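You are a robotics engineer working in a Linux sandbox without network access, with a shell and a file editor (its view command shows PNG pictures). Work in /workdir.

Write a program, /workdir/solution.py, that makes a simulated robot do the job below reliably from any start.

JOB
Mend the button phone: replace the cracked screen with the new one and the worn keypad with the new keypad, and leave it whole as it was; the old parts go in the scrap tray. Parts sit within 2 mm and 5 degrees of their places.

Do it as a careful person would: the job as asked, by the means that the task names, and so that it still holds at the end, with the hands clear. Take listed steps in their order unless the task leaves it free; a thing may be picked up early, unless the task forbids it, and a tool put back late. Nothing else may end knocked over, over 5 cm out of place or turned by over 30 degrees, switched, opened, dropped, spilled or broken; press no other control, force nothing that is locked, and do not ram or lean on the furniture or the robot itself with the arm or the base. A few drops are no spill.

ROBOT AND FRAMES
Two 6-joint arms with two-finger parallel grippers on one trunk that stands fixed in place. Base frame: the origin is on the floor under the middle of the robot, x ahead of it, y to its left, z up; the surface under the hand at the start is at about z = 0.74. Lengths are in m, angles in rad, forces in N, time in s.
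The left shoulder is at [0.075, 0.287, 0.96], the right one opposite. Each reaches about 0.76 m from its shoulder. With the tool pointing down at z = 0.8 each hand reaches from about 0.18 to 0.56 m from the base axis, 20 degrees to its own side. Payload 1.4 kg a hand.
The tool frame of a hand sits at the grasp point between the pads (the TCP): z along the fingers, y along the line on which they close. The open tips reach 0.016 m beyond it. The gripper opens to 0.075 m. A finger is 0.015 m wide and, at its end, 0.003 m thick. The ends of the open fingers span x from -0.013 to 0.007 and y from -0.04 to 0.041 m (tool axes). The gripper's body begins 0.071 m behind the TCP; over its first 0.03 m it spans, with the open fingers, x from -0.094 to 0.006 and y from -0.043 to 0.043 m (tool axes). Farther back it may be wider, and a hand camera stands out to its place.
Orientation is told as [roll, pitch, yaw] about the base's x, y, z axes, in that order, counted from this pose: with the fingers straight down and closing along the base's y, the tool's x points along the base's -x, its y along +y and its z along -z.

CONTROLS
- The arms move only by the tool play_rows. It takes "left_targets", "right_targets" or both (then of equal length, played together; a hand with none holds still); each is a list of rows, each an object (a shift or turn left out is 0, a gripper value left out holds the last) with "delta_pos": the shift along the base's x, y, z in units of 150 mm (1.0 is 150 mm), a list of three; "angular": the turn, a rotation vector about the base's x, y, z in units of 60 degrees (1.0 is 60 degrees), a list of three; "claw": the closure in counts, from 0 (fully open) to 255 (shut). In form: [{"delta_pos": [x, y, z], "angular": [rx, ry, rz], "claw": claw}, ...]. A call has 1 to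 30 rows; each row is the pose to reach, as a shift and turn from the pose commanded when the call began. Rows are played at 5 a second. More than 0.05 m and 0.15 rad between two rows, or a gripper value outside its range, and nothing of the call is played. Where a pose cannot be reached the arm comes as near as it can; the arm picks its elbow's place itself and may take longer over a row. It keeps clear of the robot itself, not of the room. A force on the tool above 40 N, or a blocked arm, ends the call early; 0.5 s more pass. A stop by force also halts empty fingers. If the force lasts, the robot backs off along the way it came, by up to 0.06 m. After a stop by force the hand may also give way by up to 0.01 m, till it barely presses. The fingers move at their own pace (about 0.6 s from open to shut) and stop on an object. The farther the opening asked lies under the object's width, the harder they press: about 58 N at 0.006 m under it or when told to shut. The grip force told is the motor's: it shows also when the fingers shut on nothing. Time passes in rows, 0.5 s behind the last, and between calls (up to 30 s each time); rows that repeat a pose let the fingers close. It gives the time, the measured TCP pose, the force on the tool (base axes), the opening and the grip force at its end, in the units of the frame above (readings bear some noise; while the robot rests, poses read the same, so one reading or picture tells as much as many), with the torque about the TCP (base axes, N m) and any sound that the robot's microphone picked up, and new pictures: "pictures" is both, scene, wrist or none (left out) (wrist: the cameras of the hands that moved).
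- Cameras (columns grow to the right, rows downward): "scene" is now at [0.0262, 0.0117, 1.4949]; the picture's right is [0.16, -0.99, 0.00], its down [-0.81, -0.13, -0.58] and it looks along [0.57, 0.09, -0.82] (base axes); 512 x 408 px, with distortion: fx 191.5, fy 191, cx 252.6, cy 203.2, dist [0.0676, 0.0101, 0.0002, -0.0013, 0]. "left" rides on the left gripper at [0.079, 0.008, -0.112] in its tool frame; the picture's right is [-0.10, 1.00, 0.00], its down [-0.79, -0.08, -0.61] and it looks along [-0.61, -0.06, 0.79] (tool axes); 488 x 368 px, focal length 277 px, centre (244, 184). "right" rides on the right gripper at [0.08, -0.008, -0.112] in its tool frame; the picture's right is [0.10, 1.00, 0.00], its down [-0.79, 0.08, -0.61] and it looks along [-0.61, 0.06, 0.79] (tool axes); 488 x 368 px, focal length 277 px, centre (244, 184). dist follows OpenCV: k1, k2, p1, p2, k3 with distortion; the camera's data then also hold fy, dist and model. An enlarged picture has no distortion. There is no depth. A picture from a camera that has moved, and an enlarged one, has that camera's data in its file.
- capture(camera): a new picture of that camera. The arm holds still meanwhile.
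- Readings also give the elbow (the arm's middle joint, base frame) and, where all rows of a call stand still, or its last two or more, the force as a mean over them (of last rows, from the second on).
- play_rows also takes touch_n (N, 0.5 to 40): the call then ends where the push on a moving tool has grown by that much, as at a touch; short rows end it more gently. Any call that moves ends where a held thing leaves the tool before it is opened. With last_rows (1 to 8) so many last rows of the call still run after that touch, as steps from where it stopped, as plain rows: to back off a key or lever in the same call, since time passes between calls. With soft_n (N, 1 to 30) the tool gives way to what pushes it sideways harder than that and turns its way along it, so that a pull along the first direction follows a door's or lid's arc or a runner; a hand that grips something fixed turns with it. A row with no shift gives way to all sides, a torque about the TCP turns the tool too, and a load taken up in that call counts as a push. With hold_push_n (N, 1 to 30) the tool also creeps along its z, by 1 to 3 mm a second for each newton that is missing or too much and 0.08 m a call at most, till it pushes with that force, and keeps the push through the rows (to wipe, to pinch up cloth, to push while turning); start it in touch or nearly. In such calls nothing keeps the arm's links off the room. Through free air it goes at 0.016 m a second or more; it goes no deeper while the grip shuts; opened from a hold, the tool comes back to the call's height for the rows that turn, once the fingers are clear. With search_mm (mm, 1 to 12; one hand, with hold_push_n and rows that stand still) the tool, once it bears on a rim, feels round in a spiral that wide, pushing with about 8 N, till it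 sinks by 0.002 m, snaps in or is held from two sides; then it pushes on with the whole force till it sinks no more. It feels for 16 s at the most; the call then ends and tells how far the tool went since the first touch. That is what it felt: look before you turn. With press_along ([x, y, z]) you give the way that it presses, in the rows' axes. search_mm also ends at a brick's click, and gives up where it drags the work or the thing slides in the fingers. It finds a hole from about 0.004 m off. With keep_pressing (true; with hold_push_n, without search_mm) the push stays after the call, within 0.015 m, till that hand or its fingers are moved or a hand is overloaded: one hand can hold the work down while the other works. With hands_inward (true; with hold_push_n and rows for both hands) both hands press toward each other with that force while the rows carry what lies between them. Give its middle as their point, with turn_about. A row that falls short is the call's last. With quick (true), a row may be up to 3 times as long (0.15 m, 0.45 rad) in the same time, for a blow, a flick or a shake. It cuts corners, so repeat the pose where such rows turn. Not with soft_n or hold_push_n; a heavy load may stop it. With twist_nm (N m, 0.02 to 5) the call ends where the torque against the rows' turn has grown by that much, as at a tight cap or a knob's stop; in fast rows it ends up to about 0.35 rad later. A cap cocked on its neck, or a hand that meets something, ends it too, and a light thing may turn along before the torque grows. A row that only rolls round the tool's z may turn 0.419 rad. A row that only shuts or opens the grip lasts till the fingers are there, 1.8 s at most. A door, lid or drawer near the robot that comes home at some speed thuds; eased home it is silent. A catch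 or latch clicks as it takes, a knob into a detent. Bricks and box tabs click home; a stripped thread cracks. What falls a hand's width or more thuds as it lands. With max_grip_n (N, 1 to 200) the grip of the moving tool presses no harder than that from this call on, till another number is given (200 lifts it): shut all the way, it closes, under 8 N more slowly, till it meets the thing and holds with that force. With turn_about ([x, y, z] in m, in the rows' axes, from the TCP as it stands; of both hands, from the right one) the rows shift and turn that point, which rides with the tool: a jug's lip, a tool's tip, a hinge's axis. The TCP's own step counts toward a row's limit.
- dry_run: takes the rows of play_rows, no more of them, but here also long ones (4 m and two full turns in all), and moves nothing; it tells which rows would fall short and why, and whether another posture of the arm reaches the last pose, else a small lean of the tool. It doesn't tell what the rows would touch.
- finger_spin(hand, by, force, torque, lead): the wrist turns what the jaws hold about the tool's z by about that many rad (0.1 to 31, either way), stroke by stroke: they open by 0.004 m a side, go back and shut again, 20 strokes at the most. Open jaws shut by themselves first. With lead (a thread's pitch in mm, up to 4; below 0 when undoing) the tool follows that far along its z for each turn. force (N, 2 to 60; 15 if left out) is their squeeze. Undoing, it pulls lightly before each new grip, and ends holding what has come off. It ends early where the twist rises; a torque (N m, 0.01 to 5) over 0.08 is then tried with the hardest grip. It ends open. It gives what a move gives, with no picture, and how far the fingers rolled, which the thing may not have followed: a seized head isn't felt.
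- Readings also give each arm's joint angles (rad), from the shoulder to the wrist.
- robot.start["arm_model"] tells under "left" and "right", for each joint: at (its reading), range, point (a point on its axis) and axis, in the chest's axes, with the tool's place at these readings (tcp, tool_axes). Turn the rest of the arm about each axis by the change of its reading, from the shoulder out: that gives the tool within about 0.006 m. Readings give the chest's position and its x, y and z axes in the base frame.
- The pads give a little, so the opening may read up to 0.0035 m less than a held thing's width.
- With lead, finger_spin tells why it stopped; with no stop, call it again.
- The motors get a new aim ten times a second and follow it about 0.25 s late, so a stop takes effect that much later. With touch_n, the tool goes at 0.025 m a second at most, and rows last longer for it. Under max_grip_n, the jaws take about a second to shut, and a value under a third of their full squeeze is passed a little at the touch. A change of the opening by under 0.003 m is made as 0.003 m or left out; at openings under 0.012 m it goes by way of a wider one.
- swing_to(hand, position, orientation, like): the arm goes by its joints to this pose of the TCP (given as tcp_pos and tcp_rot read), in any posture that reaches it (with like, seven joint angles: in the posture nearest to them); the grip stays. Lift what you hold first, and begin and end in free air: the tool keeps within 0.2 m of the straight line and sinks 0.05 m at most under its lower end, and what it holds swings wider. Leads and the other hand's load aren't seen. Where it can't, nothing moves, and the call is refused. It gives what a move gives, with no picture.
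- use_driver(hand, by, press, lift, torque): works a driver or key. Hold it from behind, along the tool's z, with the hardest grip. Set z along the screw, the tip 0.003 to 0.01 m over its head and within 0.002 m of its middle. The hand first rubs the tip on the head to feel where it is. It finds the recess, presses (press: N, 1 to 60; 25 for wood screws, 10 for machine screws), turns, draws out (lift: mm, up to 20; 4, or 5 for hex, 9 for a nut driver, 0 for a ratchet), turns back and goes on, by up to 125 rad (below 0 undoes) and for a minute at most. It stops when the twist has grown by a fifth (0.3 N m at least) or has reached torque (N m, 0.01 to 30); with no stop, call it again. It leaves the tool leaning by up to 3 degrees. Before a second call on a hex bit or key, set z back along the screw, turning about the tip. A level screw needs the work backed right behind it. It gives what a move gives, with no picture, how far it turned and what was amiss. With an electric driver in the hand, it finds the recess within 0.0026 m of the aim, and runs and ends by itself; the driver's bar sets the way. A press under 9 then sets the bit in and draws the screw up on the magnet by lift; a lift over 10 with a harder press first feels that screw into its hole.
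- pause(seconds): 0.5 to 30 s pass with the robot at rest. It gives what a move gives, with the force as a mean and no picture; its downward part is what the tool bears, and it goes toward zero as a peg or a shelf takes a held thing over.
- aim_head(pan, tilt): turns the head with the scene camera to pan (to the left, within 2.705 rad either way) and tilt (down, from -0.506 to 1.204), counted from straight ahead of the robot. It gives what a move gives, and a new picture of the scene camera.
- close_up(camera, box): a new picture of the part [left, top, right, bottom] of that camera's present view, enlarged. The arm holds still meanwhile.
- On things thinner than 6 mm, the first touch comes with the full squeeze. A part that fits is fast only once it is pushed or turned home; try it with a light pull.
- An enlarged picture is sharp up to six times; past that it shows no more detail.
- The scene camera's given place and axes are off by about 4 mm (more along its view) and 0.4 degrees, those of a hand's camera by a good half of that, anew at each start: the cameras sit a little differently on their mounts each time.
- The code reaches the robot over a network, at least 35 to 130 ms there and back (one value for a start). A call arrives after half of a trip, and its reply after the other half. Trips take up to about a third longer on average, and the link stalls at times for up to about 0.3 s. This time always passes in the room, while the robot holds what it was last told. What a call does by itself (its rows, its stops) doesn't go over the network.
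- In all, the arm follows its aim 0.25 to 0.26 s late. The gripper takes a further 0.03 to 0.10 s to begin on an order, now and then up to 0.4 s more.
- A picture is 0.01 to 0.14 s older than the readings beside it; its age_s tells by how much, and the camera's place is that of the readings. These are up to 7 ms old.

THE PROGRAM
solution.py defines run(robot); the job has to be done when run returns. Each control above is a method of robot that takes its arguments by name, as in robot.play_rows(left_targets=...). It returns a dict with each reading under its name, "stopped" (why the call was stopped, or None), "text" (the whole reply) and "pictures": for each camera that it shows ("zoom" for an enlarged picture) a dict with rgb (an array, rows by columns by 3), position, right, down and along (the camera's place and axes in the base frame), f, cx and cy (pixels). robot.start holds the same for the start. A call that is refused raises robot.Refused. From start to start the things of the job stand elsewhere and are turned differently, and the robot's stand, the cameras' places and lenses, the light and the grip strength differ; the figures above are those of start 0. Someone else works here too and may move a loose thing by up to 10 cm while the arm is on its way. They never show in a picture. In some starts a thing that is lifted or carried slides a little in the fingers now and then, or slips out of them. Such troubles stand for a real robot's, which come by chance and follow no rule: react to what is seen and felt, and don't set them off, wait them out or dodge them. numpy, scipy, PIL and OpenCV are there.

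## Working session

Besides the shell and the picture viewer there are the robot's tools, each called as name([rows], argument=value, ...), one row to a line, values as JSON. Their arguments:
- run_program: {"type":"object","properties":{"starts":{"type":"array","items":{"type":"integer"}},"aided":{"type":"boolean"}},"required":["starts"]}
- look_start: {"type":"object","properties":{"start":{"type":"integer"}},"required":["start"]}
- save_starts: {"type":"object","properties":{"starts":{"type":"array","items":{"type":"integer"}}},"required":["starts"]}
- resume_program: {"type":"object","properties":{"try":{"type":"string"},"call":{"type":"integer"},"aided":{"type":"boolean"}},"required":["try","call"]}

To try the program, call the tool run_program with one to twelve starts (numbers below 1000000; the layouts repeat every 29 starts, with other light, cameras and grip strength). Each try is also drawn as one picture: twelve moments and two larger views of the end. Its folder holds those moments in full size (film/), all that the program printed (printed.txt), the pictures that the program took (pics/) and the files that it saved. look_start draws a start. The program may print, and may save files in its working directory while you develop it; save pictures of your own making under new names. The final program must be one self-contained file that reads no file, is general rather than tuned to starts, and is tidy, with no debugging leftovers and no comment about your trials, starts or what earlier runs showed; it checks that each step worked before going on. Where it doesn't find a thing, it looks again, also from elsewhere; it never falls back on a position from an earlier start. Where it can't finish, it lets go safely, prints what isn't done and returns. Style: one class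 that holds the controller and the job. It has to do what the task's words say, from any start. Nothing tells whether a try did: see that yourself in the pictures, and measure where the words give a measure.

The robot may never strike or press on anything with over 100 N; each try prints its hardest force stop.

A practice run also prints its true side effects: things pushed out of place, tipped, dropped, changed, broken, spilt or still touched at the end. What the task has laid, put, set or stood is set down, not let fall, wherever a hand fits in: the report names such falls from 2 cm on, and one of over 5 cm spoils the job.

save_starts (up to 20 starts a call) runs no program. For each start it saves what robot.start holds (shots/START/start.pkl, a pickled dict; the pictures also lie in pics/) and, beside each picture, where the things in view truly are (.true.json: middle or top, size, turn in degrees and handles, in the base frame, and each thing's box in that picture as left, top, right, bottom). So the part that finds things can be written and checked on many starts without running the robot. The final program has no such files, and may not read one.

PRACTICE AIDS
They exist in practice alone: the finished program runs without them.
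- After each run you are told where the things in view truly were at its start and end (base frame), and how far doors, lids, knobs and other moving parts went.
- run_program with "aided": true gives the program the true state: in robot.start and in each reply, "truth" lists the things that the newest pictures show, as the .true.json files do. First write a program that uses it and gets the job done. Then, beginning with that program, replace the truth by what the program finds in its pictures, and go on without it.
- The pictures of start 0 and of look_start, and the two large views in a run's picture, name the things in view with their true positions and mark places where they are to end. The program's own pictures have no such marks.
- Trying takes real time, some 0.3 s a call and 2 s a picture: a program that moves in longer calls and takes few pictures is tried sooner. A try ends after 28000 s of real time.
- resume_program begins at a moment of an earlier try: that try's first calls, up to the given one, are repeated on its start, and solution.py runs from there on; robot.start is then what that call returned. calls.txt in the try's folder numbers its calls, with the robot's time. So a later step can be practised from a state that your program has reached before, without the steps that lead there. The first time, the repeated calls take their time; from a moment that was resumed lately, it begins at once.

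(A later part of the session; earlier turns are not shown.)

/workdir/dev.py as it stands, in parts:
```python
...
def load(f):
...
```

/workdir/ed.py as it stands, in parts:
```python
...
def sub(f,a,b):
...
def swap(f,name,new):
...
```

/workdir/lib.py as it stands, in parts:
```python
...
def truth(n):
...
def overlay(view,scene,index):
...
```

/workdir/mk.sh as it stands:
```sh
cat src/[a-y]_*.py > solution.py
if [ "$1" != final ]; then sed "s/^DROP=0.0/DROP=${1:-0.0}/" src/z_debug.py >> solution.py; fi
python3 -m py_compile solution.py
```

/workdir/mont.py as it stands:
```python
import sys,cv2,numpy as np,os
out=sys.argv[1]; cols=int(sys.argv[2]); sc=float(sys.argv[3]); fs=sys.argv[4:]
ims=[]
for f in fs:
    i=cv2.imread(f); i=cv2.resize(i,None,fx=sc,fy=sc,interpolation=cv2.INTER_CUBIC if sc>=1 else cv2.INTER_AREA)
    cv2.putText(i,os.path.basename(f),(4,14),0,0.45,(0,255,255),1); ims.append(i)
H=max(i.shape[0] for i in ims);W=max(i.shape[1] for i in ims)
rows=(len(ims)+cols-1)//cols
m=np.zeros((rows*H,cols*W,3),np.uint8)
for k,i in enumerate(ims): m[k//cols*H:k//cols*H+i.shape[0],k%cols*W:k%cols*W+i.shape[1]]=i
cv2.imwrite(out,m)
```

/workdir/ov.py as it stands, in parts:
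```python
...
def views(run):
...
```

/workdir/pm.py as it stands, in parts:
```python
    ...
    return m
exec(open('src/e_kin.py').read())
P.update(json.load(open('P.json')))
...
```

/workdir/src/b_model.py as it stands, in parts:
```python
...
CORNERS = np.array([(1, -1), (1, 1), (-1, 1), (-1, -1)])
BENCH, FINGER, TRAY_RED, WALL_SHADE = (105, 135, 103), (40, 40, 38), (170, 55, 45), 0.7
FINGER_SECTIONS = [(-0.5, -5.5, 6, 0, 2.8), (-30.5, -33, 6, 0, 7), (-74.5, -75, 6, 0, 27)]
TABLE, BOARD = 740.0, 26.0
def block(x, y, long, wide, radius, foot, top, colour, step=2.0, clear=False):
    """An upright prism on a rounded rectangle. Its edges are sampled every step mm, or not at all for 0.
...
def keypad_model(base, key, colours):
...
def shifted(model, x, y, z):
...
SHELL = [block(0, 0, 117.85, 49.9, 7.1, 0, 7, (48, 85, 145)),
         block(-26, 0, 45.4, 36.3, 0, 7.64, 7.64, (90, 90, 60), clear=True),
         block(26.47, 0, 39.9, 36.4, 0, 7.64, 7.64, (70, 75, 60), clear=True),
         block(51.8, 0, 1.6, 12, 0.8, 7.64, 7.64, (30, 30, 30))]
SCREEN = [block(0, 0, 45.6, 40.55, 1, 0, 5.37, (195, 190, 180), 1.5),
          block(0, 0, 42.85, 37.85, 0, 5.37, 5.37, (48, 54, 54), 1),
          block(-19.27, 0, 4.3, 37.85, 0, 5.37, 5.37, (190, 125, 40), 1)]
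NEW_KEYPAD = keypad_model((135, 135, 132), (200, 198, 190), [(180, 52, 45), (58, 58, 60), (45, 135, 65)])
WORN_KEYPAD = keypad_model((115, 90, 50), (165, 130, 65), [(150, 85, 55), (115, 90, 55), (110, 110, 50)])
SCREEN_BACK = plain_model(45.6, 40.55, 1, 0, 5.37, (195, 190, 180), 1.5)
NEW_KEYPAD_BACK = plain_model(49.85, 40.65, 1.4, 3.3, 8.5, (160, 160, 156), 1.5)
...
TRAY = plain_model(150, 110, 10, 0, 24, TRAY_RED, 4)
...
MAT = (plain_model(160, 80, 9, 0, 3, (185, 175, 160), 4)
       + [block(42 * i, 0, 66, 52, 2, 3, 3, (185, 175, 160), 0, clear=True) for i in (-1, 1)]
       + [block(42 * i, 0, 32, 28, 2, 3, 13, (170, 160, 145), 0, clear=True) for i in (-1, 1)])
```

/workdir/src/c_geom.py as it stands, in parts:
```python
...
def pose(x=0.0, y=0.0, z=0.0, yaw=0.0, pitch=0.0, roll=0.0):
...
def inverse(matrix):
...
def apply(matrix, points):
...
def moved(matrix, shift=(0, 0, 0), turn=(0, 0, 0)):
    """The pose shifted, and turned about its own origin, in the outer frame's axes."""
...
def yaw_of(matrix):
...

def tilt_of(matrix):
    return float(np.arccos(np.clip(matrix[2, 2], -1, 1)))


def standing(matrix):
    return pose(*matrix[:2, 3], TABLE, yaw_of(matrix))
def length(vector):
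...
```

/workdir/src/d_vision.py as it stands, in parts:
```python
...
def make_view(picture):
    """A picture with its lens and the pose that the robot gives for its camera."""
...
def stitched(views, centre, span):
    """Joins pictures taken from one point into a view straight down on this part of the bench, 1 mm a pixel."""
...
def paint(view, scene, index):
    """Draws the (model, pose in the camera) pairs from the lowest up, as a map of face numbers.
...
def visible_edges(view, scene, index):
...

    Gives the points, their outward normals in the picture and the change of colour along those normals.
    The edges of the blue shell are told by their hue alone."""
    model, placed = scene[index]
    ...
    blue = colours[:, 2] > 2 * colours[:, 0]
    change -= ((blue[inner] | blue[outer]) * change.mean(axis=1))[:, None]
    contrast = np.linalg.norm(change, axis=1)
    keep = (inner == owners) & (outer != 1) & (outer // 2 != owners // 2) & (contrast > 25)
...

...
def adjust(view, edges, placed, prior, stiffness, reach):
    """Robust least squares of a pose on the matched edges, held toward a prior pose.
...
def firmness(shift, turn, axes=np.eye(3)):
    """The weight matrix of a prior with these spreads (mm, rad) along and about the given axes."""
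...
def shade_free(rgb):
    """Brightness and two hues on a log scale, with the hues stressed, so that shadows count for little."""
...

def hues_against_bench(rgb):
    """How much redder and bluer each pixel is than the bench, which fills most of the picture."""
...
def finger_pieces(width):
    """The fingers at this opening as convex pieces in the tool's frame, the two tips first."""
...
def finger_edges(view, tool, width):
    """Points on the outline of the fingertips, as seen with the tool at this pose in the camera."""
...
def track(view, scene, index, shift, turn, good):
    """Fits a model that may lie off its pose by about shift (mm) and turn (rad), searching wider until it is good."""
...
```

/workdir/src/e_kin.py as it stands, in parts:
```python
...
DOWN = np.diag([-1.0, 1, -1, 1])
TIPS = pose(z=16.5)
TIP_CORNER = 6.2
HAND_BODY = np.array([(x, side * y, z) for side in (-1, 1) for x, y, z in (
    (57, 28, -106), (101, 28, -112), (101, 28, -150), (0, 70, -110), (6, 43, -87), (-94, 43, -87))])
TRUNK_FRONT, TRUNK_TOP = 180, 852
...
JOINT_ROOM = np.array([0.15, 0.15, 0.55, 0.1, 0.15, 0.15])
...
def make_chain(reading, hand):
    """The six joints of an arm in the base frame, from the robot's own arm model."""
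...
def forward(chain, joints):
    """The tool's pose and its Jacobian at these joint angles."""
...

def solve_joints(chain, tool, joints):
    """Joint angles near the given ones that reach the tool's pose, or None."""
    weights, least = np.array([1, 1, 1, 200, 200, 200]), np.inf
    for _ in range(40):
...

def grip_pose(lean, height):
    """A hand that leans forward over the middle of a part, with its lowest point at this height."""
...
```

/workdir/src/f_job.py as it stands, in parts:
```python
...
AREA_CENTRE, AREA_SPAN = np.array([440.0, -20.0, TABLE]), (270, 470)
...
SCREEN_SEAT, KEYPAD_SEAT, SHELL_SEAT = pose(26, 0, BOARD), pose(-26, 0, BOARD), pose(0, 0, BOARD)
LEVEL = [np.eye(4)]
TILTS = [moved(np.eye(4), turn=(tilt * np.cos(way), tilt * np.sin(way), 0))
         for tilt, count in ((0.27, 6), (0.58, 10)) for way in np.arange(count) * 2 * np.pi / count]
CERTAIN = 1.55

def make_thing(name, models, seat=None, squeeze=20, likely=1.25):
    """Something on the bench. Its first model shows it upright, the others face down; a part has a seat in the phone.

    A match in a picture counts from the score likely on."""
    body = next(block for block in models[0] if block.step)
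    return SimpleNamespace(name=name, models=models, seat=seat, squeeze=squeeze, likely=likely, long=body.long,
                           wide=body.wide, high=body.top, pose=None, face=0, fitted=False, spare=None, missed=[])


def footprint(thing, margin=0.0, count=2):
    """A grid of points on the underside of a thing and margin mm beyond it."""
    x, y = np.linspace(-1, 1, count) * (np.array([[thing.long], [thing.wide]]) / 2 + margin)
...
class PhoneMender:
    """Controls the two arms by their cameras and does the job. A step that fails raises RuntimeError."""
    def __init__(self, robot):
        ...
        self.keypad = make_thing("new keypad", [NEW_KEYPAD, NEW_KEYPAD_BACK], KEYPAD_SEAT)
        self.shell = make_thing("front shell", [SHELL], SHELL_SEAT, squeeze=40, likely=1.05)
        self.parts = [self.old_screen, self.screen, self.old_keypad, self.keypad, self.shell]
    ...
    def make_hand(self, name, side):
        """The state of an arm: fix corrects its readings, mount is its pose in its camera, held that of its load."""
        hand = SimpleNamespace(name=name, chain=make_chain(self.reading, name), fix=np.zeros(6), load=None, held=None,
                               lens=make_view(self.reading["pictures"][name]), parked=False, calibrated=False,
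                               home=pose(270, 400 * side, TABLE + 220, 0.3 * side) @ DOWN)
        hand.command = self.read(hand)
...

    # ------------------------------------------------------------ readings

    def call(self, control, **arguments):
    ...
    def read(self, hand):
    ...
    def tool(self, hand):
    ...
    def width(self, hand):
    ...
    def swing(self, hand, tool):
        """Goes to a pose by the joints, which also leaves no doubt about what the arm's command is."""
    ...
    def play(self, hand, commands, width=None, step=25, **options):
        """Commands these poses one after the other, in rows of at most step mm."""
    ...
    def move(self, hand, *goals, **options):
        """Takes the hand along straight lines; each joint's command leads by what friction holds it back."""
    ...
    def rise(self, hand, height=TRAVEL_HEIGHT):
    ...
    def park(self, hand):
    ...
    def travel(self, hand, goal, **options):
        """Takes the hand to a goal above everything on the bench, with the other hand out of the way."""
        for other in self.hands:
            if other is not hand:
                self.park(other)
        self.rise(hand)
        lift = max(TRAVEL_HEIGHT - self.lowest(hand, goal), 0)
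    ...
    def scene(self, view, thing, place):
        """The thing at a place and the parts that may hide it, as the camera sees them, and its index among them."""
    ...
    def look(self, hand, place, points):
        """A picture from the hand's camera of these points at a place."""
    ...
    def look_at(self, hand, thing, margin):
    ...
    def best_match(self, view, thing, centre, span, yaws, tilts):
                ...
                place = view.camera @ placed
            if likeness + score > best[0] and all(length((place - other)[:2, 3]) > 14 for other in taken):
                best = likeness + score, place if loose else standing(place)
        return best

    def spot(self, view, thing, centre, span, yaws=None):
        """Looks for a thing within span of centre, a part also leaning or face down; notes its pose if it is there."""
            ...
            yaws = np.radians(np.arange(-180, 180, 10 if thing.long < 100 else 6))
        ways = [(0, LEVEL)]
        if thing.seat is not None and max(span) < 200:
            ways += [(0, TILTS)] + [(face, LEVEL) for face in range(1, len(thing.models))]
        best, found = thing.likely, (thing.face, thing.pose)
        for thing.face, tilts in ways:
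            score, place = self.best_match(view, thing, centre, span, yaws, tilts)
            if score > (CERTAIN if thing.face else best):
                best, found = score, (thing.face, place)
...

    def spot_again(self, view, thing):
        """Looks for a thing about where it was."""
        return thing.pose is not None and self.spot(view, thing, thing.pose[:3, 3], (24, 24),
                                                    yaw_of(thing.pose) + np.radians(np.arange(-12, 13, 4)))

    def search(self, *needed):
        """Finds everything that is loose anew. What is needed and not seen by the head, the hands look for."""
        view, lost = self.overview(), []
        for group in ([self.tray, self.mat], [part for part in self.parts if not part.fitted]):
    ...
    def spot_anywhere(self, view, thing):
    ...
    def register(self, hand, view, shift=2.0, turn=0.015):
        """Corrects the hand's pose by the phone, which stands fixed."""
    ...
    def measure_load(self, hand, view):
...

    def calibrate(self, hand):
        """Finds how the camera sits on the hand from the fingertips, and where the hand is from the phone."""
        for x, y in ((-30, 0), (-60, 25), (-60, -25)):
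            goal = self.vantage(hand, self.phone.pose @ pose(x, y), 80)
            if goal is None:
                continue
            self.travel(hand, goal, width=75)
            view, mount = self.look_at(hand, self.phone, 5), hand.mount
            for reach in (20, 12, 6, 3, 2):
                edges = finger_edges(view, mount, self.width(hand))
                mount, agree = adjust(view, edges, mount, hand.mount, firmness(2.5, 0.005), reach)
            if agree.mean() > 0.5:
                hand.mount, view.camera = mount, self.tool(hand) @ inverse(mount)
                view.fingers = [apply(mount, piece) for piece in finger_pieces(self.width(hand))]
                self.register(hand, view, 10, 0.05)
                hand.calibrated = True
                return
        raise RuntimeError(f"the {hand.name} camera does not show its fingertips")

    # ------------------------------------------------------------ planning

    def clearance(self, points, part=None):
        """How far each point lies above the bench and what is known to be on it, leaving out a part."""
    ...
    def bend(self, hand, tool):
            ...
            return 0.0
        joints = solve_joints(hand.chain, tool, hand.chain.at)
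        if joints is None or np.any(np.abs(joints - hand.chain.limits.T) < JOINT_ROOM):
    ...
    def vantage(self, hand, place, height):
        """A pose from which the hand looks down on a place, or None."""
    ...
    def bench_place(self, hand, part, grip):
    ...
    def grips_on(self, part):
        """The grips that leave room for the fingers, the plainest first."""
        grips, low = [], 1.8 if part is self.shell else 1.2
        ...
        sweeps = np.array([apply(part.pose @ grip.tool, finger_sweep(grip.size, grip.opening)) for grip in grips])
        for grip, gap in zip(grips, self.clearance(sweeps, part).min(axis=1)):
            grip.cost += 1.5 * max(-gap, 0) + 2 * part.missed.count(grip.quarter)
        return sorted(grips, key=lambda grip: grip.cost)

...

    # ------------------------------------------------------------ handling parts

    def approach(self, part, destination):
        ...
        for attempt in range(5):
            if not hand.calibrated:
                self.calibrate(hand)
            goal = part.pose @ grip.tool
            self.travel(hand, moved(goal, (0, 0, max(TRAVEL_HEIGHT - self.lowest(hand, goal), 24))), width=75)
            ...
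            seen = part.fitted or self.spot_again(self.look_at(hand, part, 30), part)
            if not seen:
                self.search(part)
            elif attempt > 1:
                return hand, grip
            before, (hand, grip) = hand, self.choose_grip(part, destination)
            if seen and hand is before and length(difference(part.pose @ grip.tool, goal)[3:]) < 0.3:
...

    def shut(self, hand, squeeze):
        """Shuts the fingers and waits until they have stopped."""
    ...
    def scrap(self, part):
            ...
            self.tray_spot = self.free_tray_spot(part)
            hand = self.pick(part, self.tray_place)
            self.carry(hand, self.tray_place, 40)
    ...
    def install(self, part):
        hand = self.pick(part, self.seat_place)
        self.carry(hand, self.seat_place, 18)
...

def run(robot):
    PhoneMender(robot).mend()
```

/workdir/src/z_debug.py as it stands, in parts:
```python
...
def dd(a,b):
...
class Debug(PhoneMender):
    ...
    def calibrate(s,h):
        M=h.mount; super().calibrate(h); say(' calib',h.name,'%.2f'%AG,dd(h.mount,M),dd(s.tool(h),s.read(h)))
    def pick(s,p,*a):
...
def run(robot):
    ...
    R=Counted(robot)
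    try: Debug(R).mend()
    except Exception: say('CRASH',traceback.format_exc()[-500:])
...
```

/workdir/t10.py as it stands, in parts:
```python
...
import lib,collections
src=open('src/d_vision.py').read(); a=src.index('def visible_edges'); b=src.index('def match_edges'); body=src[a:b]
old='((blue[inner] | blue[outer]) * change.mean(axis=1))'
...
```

```bash
cd /workdir && cp -r src src_v2 && python3 - <<'EOF'
from ed import *
sub('d_vision.py','''    change -= ((blue[inner] | blue[outer]) * change.mean(axis=1))[:, None]
''','''    by_hue = blue[inner] | blue[outer] | ((outer == 0) & (change.std(axis=1) > 18))
    change -= (by_hue * change.mean(axis=1))[:, None]
''')
sub('d_vision.py','The edges of the blue shell are told by their hue alone.','The edges of the blue shell and strongly coloured outlines are told by their hue alone.')
sub('b_model.py','''SCREEN_BACK = ''','''SHELL_BACK = [block(0, 0, 117.85, 49.9, 7.1, 0.64, 7.64, (48, 85, 145))] + shifted(SHELL[1:3], 0, 0, -7)
SCREEN_BACK = ''')
sub('c_geom.py','''def tilt_of(matrix):
    return float(np.arccos(np.clip(matrix[2, 2], -1, 1)))


''','')
sub('e_kin.py','''TIP_CORNER = 6.2
''','''TIP_CORNER = 6.2
EYE = (79, 0, -128)
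''')
sub('f_job.py','[SHELL], SHELL_SEAT','[SHELL, SHELL_BACK], SHELL_SEAT')
sub('f_job.py','((0.27, 6), (0.58, 10))','((0.27, 6), (0.58, 10), (0.88, 12))')
sub('f_job.py','''        ways = [(0, LEVEL)]
        if thing.seat is not None and max(span) < 200:
            ways += [(0, TILTS)] + [(face, LEVEL) for face in range(1, len(thing.models))]
''','''        ways = product((0, 1), (LEVEL, TILTS)) if thing.seat is not None and max(span) < 200 else [(0, LEVEL)]
''')
sub('f_job.py','''            if score > (CERTAIN if thing.face else best):''','''            if score > (max(best, 1.45) if thing.face else best):''')
swap('f_job.py','spot_again','''
    def spot_again(self, view, thing):
        """Looks for a thing about where it was, a part also turned by quarters."""
        if thing.pose is None:
            return False
        turns = np.add.outer([0] if thing.seat is None else [0, 90, 180, 270], np.arange(-12, 13, 4)).ravel()
        return self.spot(view, thing, thing.pose[:3, 3], (24, 24), yaw_of(thing.pose) + np.radians(turns))
''')
swap('f_job.py','calibrate','''
    def calibrate(self, hand):
        """Finds, once, how the camera sits on the hand from the fingertips, and where the hand is from the phone."""
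        for x, y in ((-30, 0), (-60, 25), (-60, -25)):
            goal = None if hand.calibrated else self.vantage(hand, self.phone.pose @ pose(x, y), 80)
            if goal is None:
                continue
            self.travel(hand, goal, width=75)
            mount, pieces = hand.mount, finger_pieces(self.width(hand))
            corners = apply(inverse(self.tool(hand)) @ self.phone.pose, footprint(self.phone, 5))
            view = self.look(hand, self.tool(hand), np.vstack([corners] + pieces[:2]))
            for reach in (20, 12, 6, 3, 2):
                edges = finger_edges(view, mount, self.width(hand))
                mount, agree = adjust(view, edges, mount, hand.mount, firmness(2.5, 0.005), reach)
            if agree.mean() > 0.5:
                hand.mount, view.camera = mount, self.tool(hand) @ inverse(mount)
                view.fingers = [apply(mount, piece) for piece in pieces]
                self.register(hand, view, 10, 0.05)
                hand.calibrated = True
        if not hand.calibrated:
            raise RuntimeError(f"the {hand.name} camera does not show its fingertips")
''')
sub('f_job.py','''            if not hand.calibrated:
                self.calibrate(hand)
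            goal = part.pose''','''            self.calibrate(hand)
            goal = part.pose''')
sub('f_job.py','''            if not seen:
                self.search(part)
''','''            if not seen:
                self.search(part)
                if length((part.pose @ grip.tool - goal)[:2, 3]) < 15:
                    part.missed.append(grip.quarter)
''')
sub('f_job.py','''        for grip, gap in zip(grips, self.clearance(sweeps, part).min(axis=1)):
            grip.cost += 1.5 * max(-gap, 0) + 2 * part.missed.count(grip.quarter)
''','''        corners = footprint(part) + (0, 0, part.high)
        sights = np.array([np.linspace(corners, apply(grip.tool, EYE), 30)[1:10] for grip in grips])
        hidden = self.clearance(apply(part.pose, sights), part).min(axis=(1, 2)) < 0
        for grip, gap, blind in zip(grips, self.clearance(sweeps, part).min(axis=1), hidden):
            grip.cost += 1.5 * max(-gap, 0) + 1.5 * blind + 2 * part.missed.count(grip.quarter)
''')
sub('f_job.py','The grips that leave room for the fingers, the plainest first.','The grips on a part, the best first: plain ones with room for the fingers and a free view for the camera.')
sub('f_job.py','''    # ------------------------------------------------------------ handling parts
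''','''    def meeting(self, giver, taker):
        """Where in the air a load that is held face down can change hands: its upright pose and the taker's grip."""
        part, grips = giver.load, []
        given = inverse(giver.held @ part.flip)
        for quarter, along, lean in product(range(4), (0, 0.33, -0.33), (0, 0.3)):
            size, extent = (part.long, part.wide) if quarter % 2 else (part.wide, part.long)
            grip = pose(yaw=quarter * np.pi / 2) @ pose(along * extent) @ grip_pose(lean, -1.5)
            crosswise = abs(grip[:3, 1] @ given[:3, 1]) < 0.5
            if size < 60 and (along == 0 if crosswise else length((grip - given)[:2, 3]) > 30):
                if self.bench_place(taker, part, grip) is not None:
                    grips.append(grip)
        best, choice = 0.2, None
        for y, yaw in product((0, 60, 120), np.arange(24) * np.pi / 12):
            place = pose(450, giver.side * y, TABLE + 200, roll=giver.side * np.pi / 2) @ pose(yaw=yaw)
            first = joint_room(giver.chain, place @ given)
            for grip in grips if first > best else []:
                room = min(first, joint_room(taker.chain, place @ grip),
                           joint_room(taker.chain, place @ pose(z=40) @ grip))
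                if room > best:
                    best, choice = room, (place, grip)
        if choice is None:
            raise RuntimeError(f"the {part.name} cannot be turned over in this grip")
        return choice

    # ------------------------------------------------------------ handling parts
''')
sub('e_kin.py','''def grip_pose(''','''def joint_room(chain, tool):
    """How far all joints are from their limits with the tool at this pose."""
    joints = solve_joints(chain, tool, chain.at)
    return 0.0 if joints is None else np.abs(joints - chain.limits.T).min()


def grip_pose(''')
sub('f_job.py','''    def shut(self, hand, squeeze):''','''    def fetch(self, part, destination):
        """Takes a part in a grip that suits its destination, turning it over or laying it down anew as needed."""
        for _ in range(4):
            hand = self.pick(part, destination)
            if destination(hand, part, inverse(hand.held)) is not None:
                return hand
            self.set_down(self.turn_over(hand) if part.face else hand, self.bench_place)
        raise RuntimeError(f"no good grip was found on the {part.name}")

    def turn_over(self, giver):
        """Passes a load that is held face down to the other hand, which takes it from the front; gives that hand."""
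        part, taker = giver.load, self.other_hand(giver)
        place, grip = self.meeting(giver, taker)
        self.calibrate(taker)
        self.park(taker)
        self.play(taker, [taker.command] * 3, width=75)
        self.rise(giver, TABLE + 120)
        try:
            self.swing(giver, place @ inverse(giver.held @ part.flip))
            place = part.pose @ part.flip
            self.swing(taker, moved(place @ pose(z=40) @ grip, -taker.fix[:3], -taker.fix[3:]))
            for gap in (12, 0):
                view = self.look(taker, place, footprint(part, 25))
                fits = [(*track(view, [(part.models[0], inverse(view.camera) @ place @ turn)], 0, 10, 0.06, 0.9), turn)
                        for turn in (pose(), pose(yaw=np.pi))]
                placed, score, turn = max(fits, key=lambda found: found[1])
                if score < 0.55:
                    raise RuntimeError(f"the {part.name} was not seen in the {giver.name} hand")
                place = view.camera @ placed @ turn
                self.move(taker, place @ pose(z=gap) @ grip)
            self.shut(taker, part.squeeze)
            if self.width(taker) < part.wide - 3.5:
                raise RuntimeError(f"the fingers missed the {part.name}")
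            giver.load, taker.load, taker.held, part.face = None, part, inverse(self.tool(taker)) @ place @ turn, 0
        finally:
            self.part_hands()
        self.measure_load(taker, self.look_at(taker, part, 12))
        return taker

    def part_hands(self):
        """Opens the empty hand and draws it back from the other, and takes both out of the way."""
        for hand in sorted(self.hands, key=lambda hand: hand.load is not None):
            if not hand.load and not hand.parked:
                self.play(hand, [hand.command] * 4 + [hand.command @ pose(z=-45)], width=75)
            self.park(hand)

    def shut(self, hand, squeeze):''')
sub('f_job.py','''        for other in self.hands:
            if other is not hand:
                self.park(other)
''','''        self.park(self.other_hand(hand))
''')
sub('f_job.py','''    # ------------------------------------------------------------ readings
''','''    def other_hand(self, hand):
        return next(other for other in self.hands if other is not hand)

    # ------------------------------------------------------------ readings
''')
sub('f_job.py','''hand = SimpleNamespace(name=name, chain=make_chain(self.reading, name), fix=np.zeros(6), load=None, held=None,
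                               lens=make_view(self.reading["pictures"][name]), parked=False, calibrated=False,
                               home=pose(270, 400 * side, TABLE + 220, 0.3 * side) @ DOWN)''','''hand = SimpleNamespace(name=name, side=side, chain=make_chain(self.reading, name), fix=np.zeros(6), load=None,
                               held=None, lens=make_view(self.reading["pictures"][name]), parked=False,
                               calibrated=False, home=pose(270, 400 * side, TABLE + 220, 0.3 * side) @ DOWN)''')
swap('f_job.py','make_thing','''
def make_thing(name, models, seat=None, squeeze=20, likely=1.25):
    """Something on the bench. A part has a seat in the phone and a second model, which shows it face down.

    A match in a picture counts from the score likely on."""
    body = next(solid for solid in models[0] if solid.step)
    flip = pose(z=max(solid.top for solid in models[0]), roll=np.pi)
    return SimpleNamespace(name=name, models=models, seat=seat, squeeze=squeeze, likely=likely, flip=flip,
                           long=body.long, wide=body.wide, high=body.top, pose=None, face=0, fitted=False, spare=None,
                           missed=[])
''')
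sub('f_job.py','hand = self.pick(part, self.tray_place)','hand = self.fetch(part, self.tray_place)')
sub('f_job.py','hand = self.pick(part, self.seat_place)','hand = self.fetch(part, self.seat_place)')
# debug: resume scaffold
sub('z_debug.py','''        M=h.mount; super().calibrate(h); say(''','''        if h.calibrated: return
        M=h.mount; super().calibrate(h); say(''')
sub('z_debug.py','''def run(robot):''','''    def meeting(s,g,t):
        t0=time.process_time(); p,grip=super().meeting(g,t); say('MEETING',s.robot.n,g.name,p[:3,3],grip[:3,3],grip[:3,1],np.round(solve_joints(g.chain,p@inverse(g.held@g.load.flip),g.chain.at),2).tolist(),np.round(solve_joints(t.chain,p@grip,t.chain.at),2).tolist(),'%.0fs'%(time.process_time()-t0)); say('PRINT turn'); return p,grip
    skip=None
    def attempt(s,step,*parts):
        if s.skip is not None:
            s.skip-=1
            if s.skip>=0: return True
            s.skip=None; s.search()
        return super().attempt(step,*parts)
RESUME=None
def resumed(R):
    import base64,zlib
    start,state,step=pickle.loads(zlib.decompress(base64.b64decode(RESUME))); now=R.start; R.start=start
    m=Debug(R); m.reading={**start,**now}; m.skip=step
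    for h in m.hands: h.command=m.read(h)
    for t in m.things: t.pose,t.face,t.fitted=state[t.name]
    for h in m.hands:
        for _ in range(2):
            try: m.swing(h,moved(h.command,(0,0,5))); m.play(h,[h.command]*3,width=75); break
            except RuntimeError: pass
    return m
def run(robot):''')
sub('z_debug.py','try: Debug(R).mend()','try: (resumed(R) if RESUME else Debug(R)).mend()')
EOF
cat >> lib.py <<'EOF'
def tilt_of(m): return float(np.arccos(np.clip(m[2,2],-1,1)))
EOF
cat > rs.py <<'EOF'
# rs.py run call step : debug build that resumes with the logged state
from lib import *
import base64,zlib
run,call,step=sys.argv[1],int(sys.argv[2]),int(sys.argv[3])
L=pickle.load(open(f'runs/{run}/log.pkl','rb')); v=[v for v in L if v.n<=call][-1]
st=pickle.load(open('shots/%s/start.pkl'%run.split('start')[1],'rb'))
for p in st['pictures'].values(): p['rgb']=np.zeros(np.shape(p['rgb']),'u1')
if hasattr(v,'state'): state=v.state
else:
    T=v.truth; P=lambda n,z=None: pose(T[n]['centre'][0]*1000,T[n]['centre'][1]*1000,z or TABLE+45,np.radians(T[n]['yaw']+90))
    state={n:(P(n),0,False) for n in('cracked screen','worn keypad','new screen','new keypad','front shell')}
    state['scrap tray']=(None,0,False); state['parts mat']=(None,0,False); state['phone']=(truth(int(run.split('start')[1]))['front shell']@pose(z=-26),0,False)
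os.system('bash mk.sh'); open('solution.py','a').write('\nRESUME=%r\n'%base64.b64encode(zlib.compress(pickle.dumps((st,state,step)))))
EOF
cat > t13.py <<'EOF'
from ov import *
for run,n,name in(('026_start31',41,'shell'),('026_start36',403,'shell'),('026_start32',109,'old_keypad'),('026_start33',118,'old_keypad'),('026_start36',78,'old_screen')):
    V=views(run); m=PhoneMender(SimpleNamespace(start=pickle.load(open('shots/%d/start.pkl'%(int(run[9:])%29),'rb'))))
    for t in m.things: t.pose,t.face,t.fitted=V[n].state[t.name]
    bm=m.best_match; S=[]
    def f(*a):
        b=bm(*a); S.append(round(b[0],2)); return b
    m.best_match=f
    m.bench=stitched([V[n-1],V[n]],AREA_CENTRE,np.add(AREA_SPAN,50)); p=getattr(m,name); t0=time.time()
    ok=m.spot_again(m.bench,p) or m.spot_anywhere(m.bench,p); print(run,ok,S,dd(p.pose,np.eye(4)),p.face,'%.0fs'%(time.time()-t0))
    p.spare=m.free_spot(p); m.tray_spot=m.free_tray_spot(p); h,g=m.choose_grip(p,m.seat_place if name=='shell' else m.tray_place); print('  ',h.name,g.posture,g.opening-g.size,g.cost)
    for k in [k for k in V if k>n and V[k].fingers][:2]:
        S.clear(); q=p.pose,p.face; print('   hand',k,m.spot_again(V[k],p),S,dd(p.pose,np.eye(4)),p.face); p.pose,p.face=q
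for p in(m.shell,m.screen,m.keypad):
    p.spare=m.free_spot(p)
    for h in m.hands:
        for lean,qq in((0.18,0),(0.5,2)):
            h.load=p; h.held=inverse(pose(yaw=qq*np.pi/2)@grip_pose(lean,1.5)); t0=time.time(); t=m.other_hand(h); pl,g=m.meeting(h,t); h.load=None
            print(p.name,h.name,lean,pl[:3,3],g[:3,3],solve_joints(h.chain,pl@inverse(h.held@p.flip),h.chain.at),solve_joints(t.chain,pl@g,t.chain.at),'%.1fs'%(time.time()-t0))
EOF
bash mk.sh && python3 t13.py
```

```text
026_start31 True [0.81, 1.02, 0.84, 1.05, 0.81, 1.64] [451.2   -3.22 758.25 -46.97  -1.71   1.28] 0 20s
   left (0, np.float64(0.48000000000000004), 0) 5.0 3.529652964009472
   hand 44 True [0.55, 1.47, 0.52, 1.2] [448.79  -3.43 757.63 -46.89  -0.99   1.67] 0
   hand 47 True [0.57, 1.42, 0.64, 1.18] [ 449.92   -2.96  757.67    1.96  -70.51 -164.13] 0
026_start36 True [0.5, 0.68, 0.5, 0.66, 1.55, 1.54, 1.72] [412.44   3.88 740.39   0.01   0.13   2.41] 1 23s
   left (0, np.float64(0.18), 0) 18.000000000000007 0.2222222222222222
   hand 406 True [1.14, 1.15, 1.61] [409.7    6.02 741.03   0.3    0.18   2.71] 1
   hand 408 True [1.0, 1.01, 1.56] [408.7    6.33 740.82   0.04   0.19   2.79] 1
026_start32 True [1.46, 1.48, 1.5, 1.46] [ 431.15 -114.53  769.04    6.34  -11.77    5.47] 1 8s
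   right (0, np.float64(0.35999999999999993), 0) 18.0 0.40222222222222215
   hand 112 True [1.68] [ 435.6  -117.1   767.77   -0.13    3.78    3.76] 0
   hand 113 True [1.67] [ 435.52 -117.13  767.79   -0.14    3.81    3.8 ] 0
026_start33 True [1.12, 1.21, 0.76, 1.31, 1.42, 1.44, 1.38, 1.77] [295.42 -34.29 767.83  50.85  23.3  -74.01] 1 44s
   left (0, np.float64(0.54), 0) 18.0 0.5822222222222222
   hand 122 False [0.03, 0.12, 0.09, 0.09] [295.42 -34.29 767.83  50.85  23.3  -74.01] 1
   hand 125 False [0.33, 0.68, 0.4, 0.57] [295.42 -34.29 767.83  50.85  23.3  -74.01] 1
026_start36 True [0.96, 1.09, 0.49, 0.48, 1.71] [481.53  40.42 739.78  -0.84   1.26  -1.75] 0 10s
   right (1, np.float64(0.5999999999999999), 0) 18.0 1.3222222222222215
   hand 81 True [1.0, 1.38, 0.09, 0.44] [481.34  40.21 742.03  16.5    2.58  -4.76] 0
   hand 83 False [0.95, 1.16, 0.24, 0.77] [481.53  40.42 739.78  -0.84   1.26  -1.75] 0
front shell left 0.18 [450.   0. 940.] [40.81  0.    0.33] [ 0.28  0.76  2.02 -1.1   0.46  1.73] [ 0.26  0.79  1.95 -1.02  0.56  1.7 ] 0.3s
front shell left 0.5 [450. 120. 940.] [38.09  0.   -1.5 ] [0.   0.44 2.04 0.13 0.5  1.58] [ 0.6   0.57  1.98 -0.98  0.6  -0.52] 0.6sTraceback (most recent call last):
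  File "/workdir/t13.py", line 18, in <module>
    h.load=p; h.held=inverse(pose(yaw=qq*np.pi/2)@grip_pose(lean,1.5)); t0=time.time(); t=m.other_hand(h); pl,g=m.meeting(h,t); h.load=None
                                                                                                                ~~~~~~~~~^^^^^
  File "<string>", line 1006, in meeting
RuntimeError: the front shell cannot be turned over in this grip
```

save_starts(starts=[31,36])

```text
shots/31: start.pkl, pics/000_scene.true.json, pics/000_right.true.json, pics/000_left.true.json
shots/36: start.pkl, pics/000_scene.true.json, pics/000_right.true.json, pics/000_left.true.json
```

```bash
cd /workdir && cat > t14.py <<'EOF'
from ov import *
import collections
R=collections.defaultdict(list)
def hue_gap(v,sc,i):
    faces,colours,firsts=paint(v,sc,i); n=len(sc[i][0]); f=faces.astype(int)
    keep=np.isin(f,[firsts[i]+2*k+1 for k,b in enumerate(sc[i][0]) if b.step and not b.clear])
    return (shade_free(v.rgb)-shade_free(colours[f].astype(np.float32)))[keep].mean(0)
for run in sorted(os.path.basename(r) for r in glob.glob('runs/02[456]*')):
    V=views(run)
    for n,v in list(V.items())[::2]:
        for sc,i,s,p in v.fits:
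            b=[b for b in sc[i][0] if b.step][0]; R[b.long,b.colour[0],'hand'].append(hue_gap(v,sc,i))
    O=[v for v in V.values() if not v.fingers]; B=stitched(O[2:4],AREA_CENTRE,np.add(AREA_SPAN,50)); st=[v for v in V.values() if v.fingers][0].state
    for n,m in(('new screen',SCREEN),('new keypad',NEW_KEYPAD),('front shell',SHELL),('scrap tray',TRAY),('parts mat',MAT)):
        R[0,n,'head'].append(hue_gap(B,[(m,inverse(B.camera)@st[n][0])],0))
    R[0,'bench','head'].append(np.median(shade_free(B.rgb)[B.rgb.any(-1)],0)-shade_free(np.full((1,1,3),BENCH,np.float32))[0,0])
for k,x in R.items():
    x=np.array(x); print(k,len(x),np.median(x,0),x.min(0),x.max(0))
EOF
python3 t14.py
```

```text
(175.2, 58, 'hand') 281 [-0.09  0.01  0.01] [-0.38 -0.17 -0.13] [0.2  0.19 0.28]
(117.85, 48, 'hand') 118 [-0.09  0.09 -0.13] [-0.34 -0.04 -0.22] [0.14 0.17 0.06]
(45.6, 195, 'hand') 132 [-0.04  0.03  0.  ] [-0.47 -0.08 -0.15] [0.25 0.24 0.13]
(150, 170, 'hand') 12 [-0.17 -0.16  0.07] [-0.45 -0.33  0.  ] [-0.08 -0.06  0.2 ]
(49.85, 115, 'hand') 21 [-0.22 -0.08  0.2 ] [-0.72 -0.19  0.12] [0.04 0.01 0.39]
(49.85, 135, 'hand') 105 [-0.28  0.01 -0.  ] [-0.62 -0.1  -0.09] [-0.    0.08  0.15]
(0, 'new screen', 'head') 15 [ 0.19 -0.04  0.07] [ 0.05 -0.09 -0.07] [0.3  0.09 0.19]
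(0, 'new keypad', 'head') 15 [ 0.07 -0.02  0.05] [-0.02 -0.08 -0.1 ] [0.19 0.09 0.15]
(0, 'front shell', 'head') 15 [ 0.14  0.1  -0.09] [ 0.03  0.01 -0.2 ] [0.28 0.22 0.04]
(0, 'scrap tray', 'head') 15 [ 0.05 -0.17  0.1 ] [-0.09 -0.23 -0.06] [ 0.16 -0.05  0.23]
(0, 'parts mat', 'head') 15 [ 0.04 -0.08  0.05] [-0.06 -0.13 -0.09] [0.17 0.04 0.16]
(0, 'bench', 'head') 15 [0.07 0.02 0.08] [-0.05 -0.03 -0.07] [0.21 0.14 0.19]
```

```bash
cd /workdir && python3 - <<'EOF'
from ed import *
sub('d_vision.py','''def hues_against_bench(''','''def hue_miss(view, scene, index):
    """How far the hue in the picture is from that of one model of the scene, over the model's top faces."""
    faces, colours, firsts = paint(view, scene, index)
    tops = np.isin(faces, [firsts[index] + 2 * k + 1 for k, solid in enumerate(scene[index][0])
                           if solid.step and not solid.clear])
    if not tops.any():
        return np.inf
    seen, expected = (shade_free(np.float32([[rgb.mean(axis=0)]])) for rgb in (view.rgb[tops], colours[faces[tops].astype(int)]))
    return length((seen - expected)[..., 1:])


def hues_against_bench(''')
sub('f_job.py','''            if likeness + score > best[0] and all(length((place - other)[:2, 3]) > 14 for other in taken):
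                best = likeness + score, place if loose else standing(place)
''','''            score += likeness - 2 * max(hue_miss(view, *self.scene(view, thing, place)) - 0.3, 0)
            if score > best[0] and all(length((place - other)[:2, 3]) > 14 for other in taken):
                best = score, place if loose else standing(place)
''')
sub('b_model.py','keypad_model((115, 90, 50), (165, 130, 65), [(150, 85, 55), (115, 90, 55), (110, 110, 50)])','keypad_model((115, 92, 56), (162, 132, 74), [(150, 90, 62), (115, 92, 62), (110, 110, 58)])')
sub('b_model.py','(170, 55, 45), 0.7','(165, 61, 50), 0.7')
sub('e_kin.py','''    joints = solve_joints(chain, tool, chain.at)
    return 0.0''','''    joints = solve_joints(chain, tool, chain.limits.mean(axis=1))
    return 0.0''')
EOF
bash mk.sh && python3 t13.py
```

```text
026_start31 True [0.0, 0.0, 0.0, 0.0, 0.0, 1.64] [451.2   -3.22 758.25 -46.97  -1.71   1.28] 0 28s
   left (0, np.float64(0.48000000000000004), 0) 5.0 3.529652964009472
   hand 44 True [0.0, 1.47, 0.0, 1.2] [448.79  -3.43 757.63 -46.89  -0.99   1.67] 0
   hand 47 True [0.0, 1.42, 0.0, 0.89] [ 449.92   -2.96  757.67    1.96  -70.51 -164.13] 0
026_start36 True [0.0, 0.0, 0.0, 0.0, 1.55, 1.54, 1.72] [412.44   3.88 740.39   0.01   0.13   2.41] 1 29s
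   left (0, np.float64(0.18), 0) 18.000000000000007 0.2222222222222222
   hand 406 True [1.14, 1.15, 1.61] [409.7    6.02 741.03   0.3    0.18   2.71] 1
   hand 408 True [1.0, 1.01, 1.56] [408.7    6.33 740.82   0.04   0.19   2.79] 1
026_start32 True [1.47, 1.49, 1.5, 1.46] [ 431.15 -114.53  769.04    6.34  -11.77    5.47] 1 11s
   right (0, np.float64(0.35999999999999993), 0) 18.0 0.40222222222222215
   hand 112 True [1.67] [ 435.6  -117.1   767.77   -0.13    3.77    3.75] 0
   hand 113 True [1.66] [ 435.51 -117.13  767.8    -0.15    3.81    3.8 ] 0
026_start33 True [1.11, 1.19, 0.76, 1.31, 1.4, 1.42, 1.38, 1.4] [428.98  -6.36 742.95   8.86   0.76   6.12] 0 45s
   right (1, np.float64(0.35999999999999993), 0) 17.999999999999993 0.9022222222222221
   hand 122 False [0.0, 0.0, 0.0, 0.0] [428.98  -6.36 742.95   8.86   0.76   6.12] 0
   hand 125 False [0.39, 1.11, 0.72, 1.27] [428.98  -6.36 742.95   8.86   0.76   6.12] 0
026_start36 True [0.96, 1.09, 0.33, 0.31, 1.71] [481.53  40.42 739.78  -0.84   1.26  -1.75] 0 11s
   right (1, np.float64(0.5999999999999999), 0) 18.0 1.3222222222222215
   hand 81 True [1.0, 1.38, 0.09, 0.44] [481.34  40.21 742.03  16.5    2.58  -4.76] 0
   hand 83 False [0.95, 1.16, 0.24, 0.77] [481.53  40.42 739.78  -0.84   1.26  -1.75] 0
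front shell left 0.18 [450.   0. 940.] [40.81  0.    0.33] [ 0.28  0.76  2.02 -1.1   0.46  1.73] [ 0.26  0.79  1.95 -1.02  0.56  1.7 ] 0.3s
front shell left 0.5 [450. 120. 940.] [38.09  0.   -1.5 ] [0.   0.44 2.04 0.13 0.5  1.58] [ 0.6   0.57  1.98 -0.98  0.6  -0.52] 0.5s
front shell right 0.18 [450.   0. 940.] [40.81  0.    0.33] None [ 0.26  0.79  1.95 -1.02  0.56  1.7 ] 0.2s
front shell right 0.5 [ 450. -120.  940.] [38.09  0.   -1.5 ] [0.   0.44 2.04 0.13 0.5  1.58] [ 0.6   0.57  1.98 -0.98  0.6  -0.52] 0.3s
new screen left 0.18 [450.  60. 940.] [-0.  -0.8 -1.5] [ 0.14  0.72  2.09 -1.08  0.31  1.69] [ 0.42  0.7   1.91 -1.04  0.42  0.26] 0.2s
new screen left 0.5 [450. 120. 940.] [ 0.   0.8 -1.5] [-0.    0.51  2.35 -1.03  0.5   1.57] [ 0.54  0.77  1.77 -0.97  0.54  0.26] 0.4s
new screen right 0.18 [450. -60. 940.] [ 0.   0.8 -1.5] None [ 0.42  0.7   1.91 -1.04  0.42  0.26] 0.2s
new screen right 0.5 [ 450. -120.  940.] [-0.  -0.8 -1.5] None [ 0.54  0.77  1.76 -0.97  0.54  0.26] 0.3s
new keypad left 0.18 [450.  60. 940.] [-0.  -0.8 -1.5] [ 0.14  0.72  2.08 -1.08  0.32  1.69] [ 0.42  0.7   1.91 -1.04  0.42  0.26] 0.2s
new keypad left 0.5 [450. 120. 940.] [ 0.   0.8 -1.5] [ 0.01  0.51  2.35 -1.04  0.51  1.57] [ 0.54  0.77  1.77 -0.97  0.54  0.26] 0.4s
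new keypad right 0.18 [450. -60. 940.] [ 0.   0.8 -1.5] None [ 0.42  0.7   1.91 -1.04  0.42  0.26] 0.2s
new keypad right 0.5 [ 450. -120.  940.] [-0.  -0.8 -1.5] None [ 0.54  0.77  1.76 -0.97  0.54  0.26] 0.3s
```

```bash
cd /workdir && cat > t12.py <<'EOF'
from lib import *
r=pickle.load(open('shots/7/start.pkl','rb')); m=PhoneMender(SimpleNamespace(start=r)); rng=np.random.default_rng(0)
for h in m.hands:
    c=h.chain; S=[c.at,c.limits.mean(1),np.array([0.3,0.7,1.6,0.6,1.57,0])]; ok=[]
    while len(ok)<400:
        q=rng.uniform(c.limits[:,0]+JOINT_ROOM,c.limits[:,1]-JOINT_ROOM); q[0]=rng.uniform(-0.6,1.2); T=forward(c,q)[0]
        if T[2,2]<(-0.6 if len(ok)<200 else 0.2) and 740<T[2,3]<(850 if len(ok)<200 else 1000) and T[0,3]>220:
            ok.append([(lambda s:s is not None and np.abs(s-q).max()<0.01)(solve_joints(c,T,s)) for s in S])
    print(np.mean(ok[:200],0),np.mean(ok[200:],0))
EOF
python3 t12.py
```

```text
[1. 1. 1.] [0.99 0.98 0.99]
[0.99 0.99 1.  ] [0.99 0.99 0.99]
```

```bash
cd /workdir && python3 - <<'EOF'
from ed import *
sub('e_kin.py','''def solve_joints(chain, tool, joints):
    """Joint angles near the given ones that reach the tool's pose, or None."""
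''','''def solve_joints(chain, tool, near=None):
    """Joint angles, near any given ones, that reach the tool's pose, or None."""
    joints = chain.limits.mean(axis=1) if near is None else near
''')
sub('e_kin.py','solve_joints(chain, tool, chain.limits.mean(axis=1))','solve_joints(chain, tool)')
sub('f_job.py','solve_joints(hand.chain, tool, hand.chain.at)','solve_joints(hand.chain, tool)')
s=open('src/z_debug.py').read().replace(',g.chain.at)',')').replace(',t.chain.at)',')'); open('src/z_debug.py','w').write(s)
EOF
sed -n '396,402p' runs/026_start36/calls.txt | cut -c1-150; python3 rs.py 026_start36 399 6
```

```text
396 463.7 s play_rows
397 464.7 s play_rows
398 468.1 s play_rows
399 469.4 s play_rows
400 470.9 s swing_to
401 471.9 s aim_head
402 472.0 s close_up
```

resume_program(try="026_start36", call=400, aided=true)

```text
start 36: the program ran to its end; ended at 662 s after 124 calls; force stops 0; side effects: none; picture: runs/028_start36/film.png
truly, at the start (base frame, m): new screen middle [0.544, -0.28, 0.756], turned -105.0 degrees; new keypad middle [0.463, -0.259, 0.757], turned -105.0 degrees; front shell middle [0.47, -0.08, 0.77], turned -90.0 degrees; cracked screen middle [0.496, -0.08, 0.769], turned -90.0 degrees; worn keypad middle [0.444, -0.08, 0.77], turned -90.0 degrees; mend scrap top [0.475, 0.12, 0.744], turned -90.0 degrees; scrap tray middle [0.475, 0.12, 0.752], turned -90.0 degrees; small parts mat middle [0.504, -0.269, 0.746], turned -105.0 degrees; press plate middle [0.445, -0.492, 0.756], turned -90.0 degrees; thumb nut middle [0.547, -0.475, 0.747], turned 0.0 degrees; thumb nut middle [0.547, -0.53, 0.747], turned 0.0 degrees
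truly, at the end (base frame, m): new screen middle [0.496, -0.08, 0.769], turned -90.0 degrees; new keypad middle [0.444, -0.08, 0.77], turned -90.0 degrees; front shell middle [0.47, -0.08, 0.77], turned -90.0 degrees; cracked screen middle [0.508, 0.121, 0.747], turned -111.0 degrees; worn keypad middle [0.445, 0.128, 0.748], turned -41.0 degrees; mend scrap top [0.475, 0.121, 0.744], turned -90.0 degrees; press plate middle [0.445, -0.492, 0.756], turned -90.0 degrees; small parts mat middle [0.504, -0.269, 0.746], turned -105.0 degrees; thumb nut middle [0.547, -0.42, 0.747], turned 0.0 degrees; thumb nut middle [0.547, -0.475, 0.747], turned 0.0 degrees; thumb nut middle [0.547, -0.53, 0.747], turned 0.0 degrees; thumb nut middle [0.547, -0.585, 0.747], turned 0.0 degrees; press base middle [0.445, -0.7, 0.767], turned -90.0 degrees; scrap tray middle [0.475, 0.121, 0.752], turned -90.0 degrees
turn; 52 swing_to was refused: it found no way there; nothing moved; 124 The phone is mended.
```

```bash
cd /workdir && sed -n '/MEETING/,/picked/p' runs/028_start36/log.txt | grep -v "spot o" | cut -c1-170 | head -20;  sed -n '/^3[5-9] /p;/^[45][0-9] /p;/^6[0-5] /p' runs/028_start36/trace.txt; python3 - <<'EOF'
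from ov import *
V=views('028_start36'); K=[k for k in V if 40<k<52]; print(K,[[round(f[2],2) for f in V[k].fits] for k in K])
for k in K: V[k].fits=[max(V[k].fits,key=lambda f:f[2])]; cv2.imwrite('v/%d.png'%k,overlay(V[k],*V[k].fits[0][:2]))
os.system('python3 mont.py v/m.png 2 0.7 '+' '.join('v/%d.png'%k for k in K))
EOF
```

```text
MEETING 39 left [450.0   0.0 940.0] [40.8  0.0  0.3] [0.0 1.0 0.0] [0.28, 0.75, 2.02, -1.07, 0.45, 1.71] [0.26, 0.79, 1.94, -1.02, 0.56, 1.7] 0s
PRINT turn
PRINT 52 Mishap: swing_to was refused: it found no way there; nothing moved
  press 0 [-0.8, -0.1, 0.7] [-0.2 -0.0  0.4 -0.1  0.1 -0.0]
  spot 62 front shell True [1.61] [-0.1 -0.2 -1.7  0.6 -0.7 -0.0] 
GRIP 67 front shell [331.4   7.5 740.1   0.6  -0.2   0.5] right [0.0, 0.18, 0.0] z 2.9 open 18 cost 0.2 0s
  spot 70 front shell True [1.74] [-0.8  1.2  1.3  0.2  0.0 -0.1] 
GRIP 70 front shell [330.6   8.7 741.4   0.7  -0.2   0.4] right [0.0, 0.18, 0.0] z 2.9 open 18 cost 0.2 0s
  settle [-0.1  0.1  2.0  0.0  0.1  0.2] 0 [-0.1  0.1  2.0  0.0  0.1  0.2]
  sight 72 front shell 0.98 [-0.1  0.1 -0.5 -0.2 -0.1 -0.0]
  settle [-0.4  0.1  2.2  0.2  0.3  0.2] 3 [ 0.1 -0.3  0.4  0.7  0.2 -0.1]
  sight 77 front shell 0.97 [ 0.7 -0.4  0.4  0.2  0.0 -0.2]
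  sight 84 front shell 0.95 [-0.0 -0.1 -0.1  0.1  0.1 -0.2]
 picked 84 w 49.0 corner [-5.8  0.0  1.9] [  0.6 -10.3   0.3]
35 l pull_off [411.4   6.1 742.0] lag [ -1 -15  -4   3   3  -1] [-0.2, -0.3, -0.4] w49.0 36.4
36 l pull_off [410.1   7.2 743.0] lag [ -1 -20  -8   5   2  -2] [0.6, -0.7, -0.7] w49.0 36.0
37 l pull_off [410.5   7.2 747.6] lag [ -1 -19  -5   3   2  -1] [0.4, -0.3, -1.6] w49.0 36.4
38 l move [409.2   8.1 756.9] lag [  1 -17  -6   5   2   0] [-0.2, 1.1, -1.9] w49.0 36.3
40 r turn_over [ 265.8 -406.9  958.7] lag [ -3  -8   3   5 -10  -2] [0.4, -0.1, 0.3] w74.5 0.1
41 l move [408.2   9.2 859.6] lag [  0 -13 -13   7   0   3] [-1.7, 1.8, 0.0] w49.0 36.1
42 l turn_over [448.8  -1.0 930.7] lag [ -1 -10   6 -16  -8   6] [0.8, 0.6, -0.9] w49.0 36.0
43 r turn_over [491.0 -35.4 924.4] lag [ 1 10  8 -5 -5  7] [-0.8, 0.3, 0.9] w74.5 0.0
45 r move [490.3 -13.5 918.7] lag [  3  10 -11  11   5   6] [-0.7, -0.1, 0.0] w74.5 0.2
47 r move [489.7  -0.1 921.8] lag [  4   7 -11  19   7  -1] [-0.7, 0.1, 0.1] w74.5 0.1
48 r shut [491.0   0.1 920.1] lag [ 3  6 -9  6  1 -4] [-0.7, 0.5, 0.8] w49.0 35.5
49 r shut [491.0   0.1 920.1] lag [ 3  6 -9  6  1 -4] [0.2, -0.2, -0.6] w49.0 36.3
50 l part_hands [441.6  42.6 933.3] lag [ -3 -18  10  -1  -6  -5] [1.6, 0.3, -1.2] w74.8 0.0
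51 l park [263.9 403.1 952.0] lag [  1  -9 -10  -1   5  -3] [-0.2, -0.3, -1.7] w74.8 0.1
53 r move [369.6   8.2 784.6] lag [ 1  7 -4  0  7  9] [-1.7, -1.2, -0.2] w49.0 35.5
54 r travel [369.8   8.0 784.7] lag [ 2  9 -6  2  8 11] [-1.0, 0.1, 0.4] w49.0 35.9
55 r move [370.7   9.1 750.0] lag [-1 13  3 -2  7  9] [0.0, -1.1, 0.0] w49.0 36.0
56 r lay_down [371.4   8.8 746.8] lag [ 1 14  5 -5  8  9] [0.0, 0.2, -0.1] w49.0 35.9
57 r lay_down [371.8   9.2 743.8] lag [ 1 16  4 -4  8 10] [-1.1, -1.0, 3.7] w49.0 35.3
58 r press [371.6   9.2 744.2] lag [ 0 -1  4 -6  0 -1] [-0.8, -0.1, 0.7] w49.0 35.6
59 r nudge [371.4   9.1 744.3] lag [  0   2 -10  11   0   1] [-0.2, -0.6, 0.4] w49.0 35.9
60 r release [371.4   9.1 744.6] lag [ 0  1 -7  6  0  1] [-0.2, -0.3, -0.2] w67.0 0.1
61 r move [370.0   7.6 759.9] lag [  0 -13  -9   5   0  -1] [0.0, 0.2, 0.6] w67.0 0.1
63 r move [370.1   5.7 826.4] lag [  3 -11 -16  14   0   4] [0.5, 1.3, -0.6] w67.0 0.0
64 r park [ 266.8 -407.2  958.5] lag [ -5  -9   4   9 -12  -5] [1.0, -0.8, 0.7] w67.0 0.1
[44, 46] [[0.92, 0.81], [0.92, 0.77]]
```

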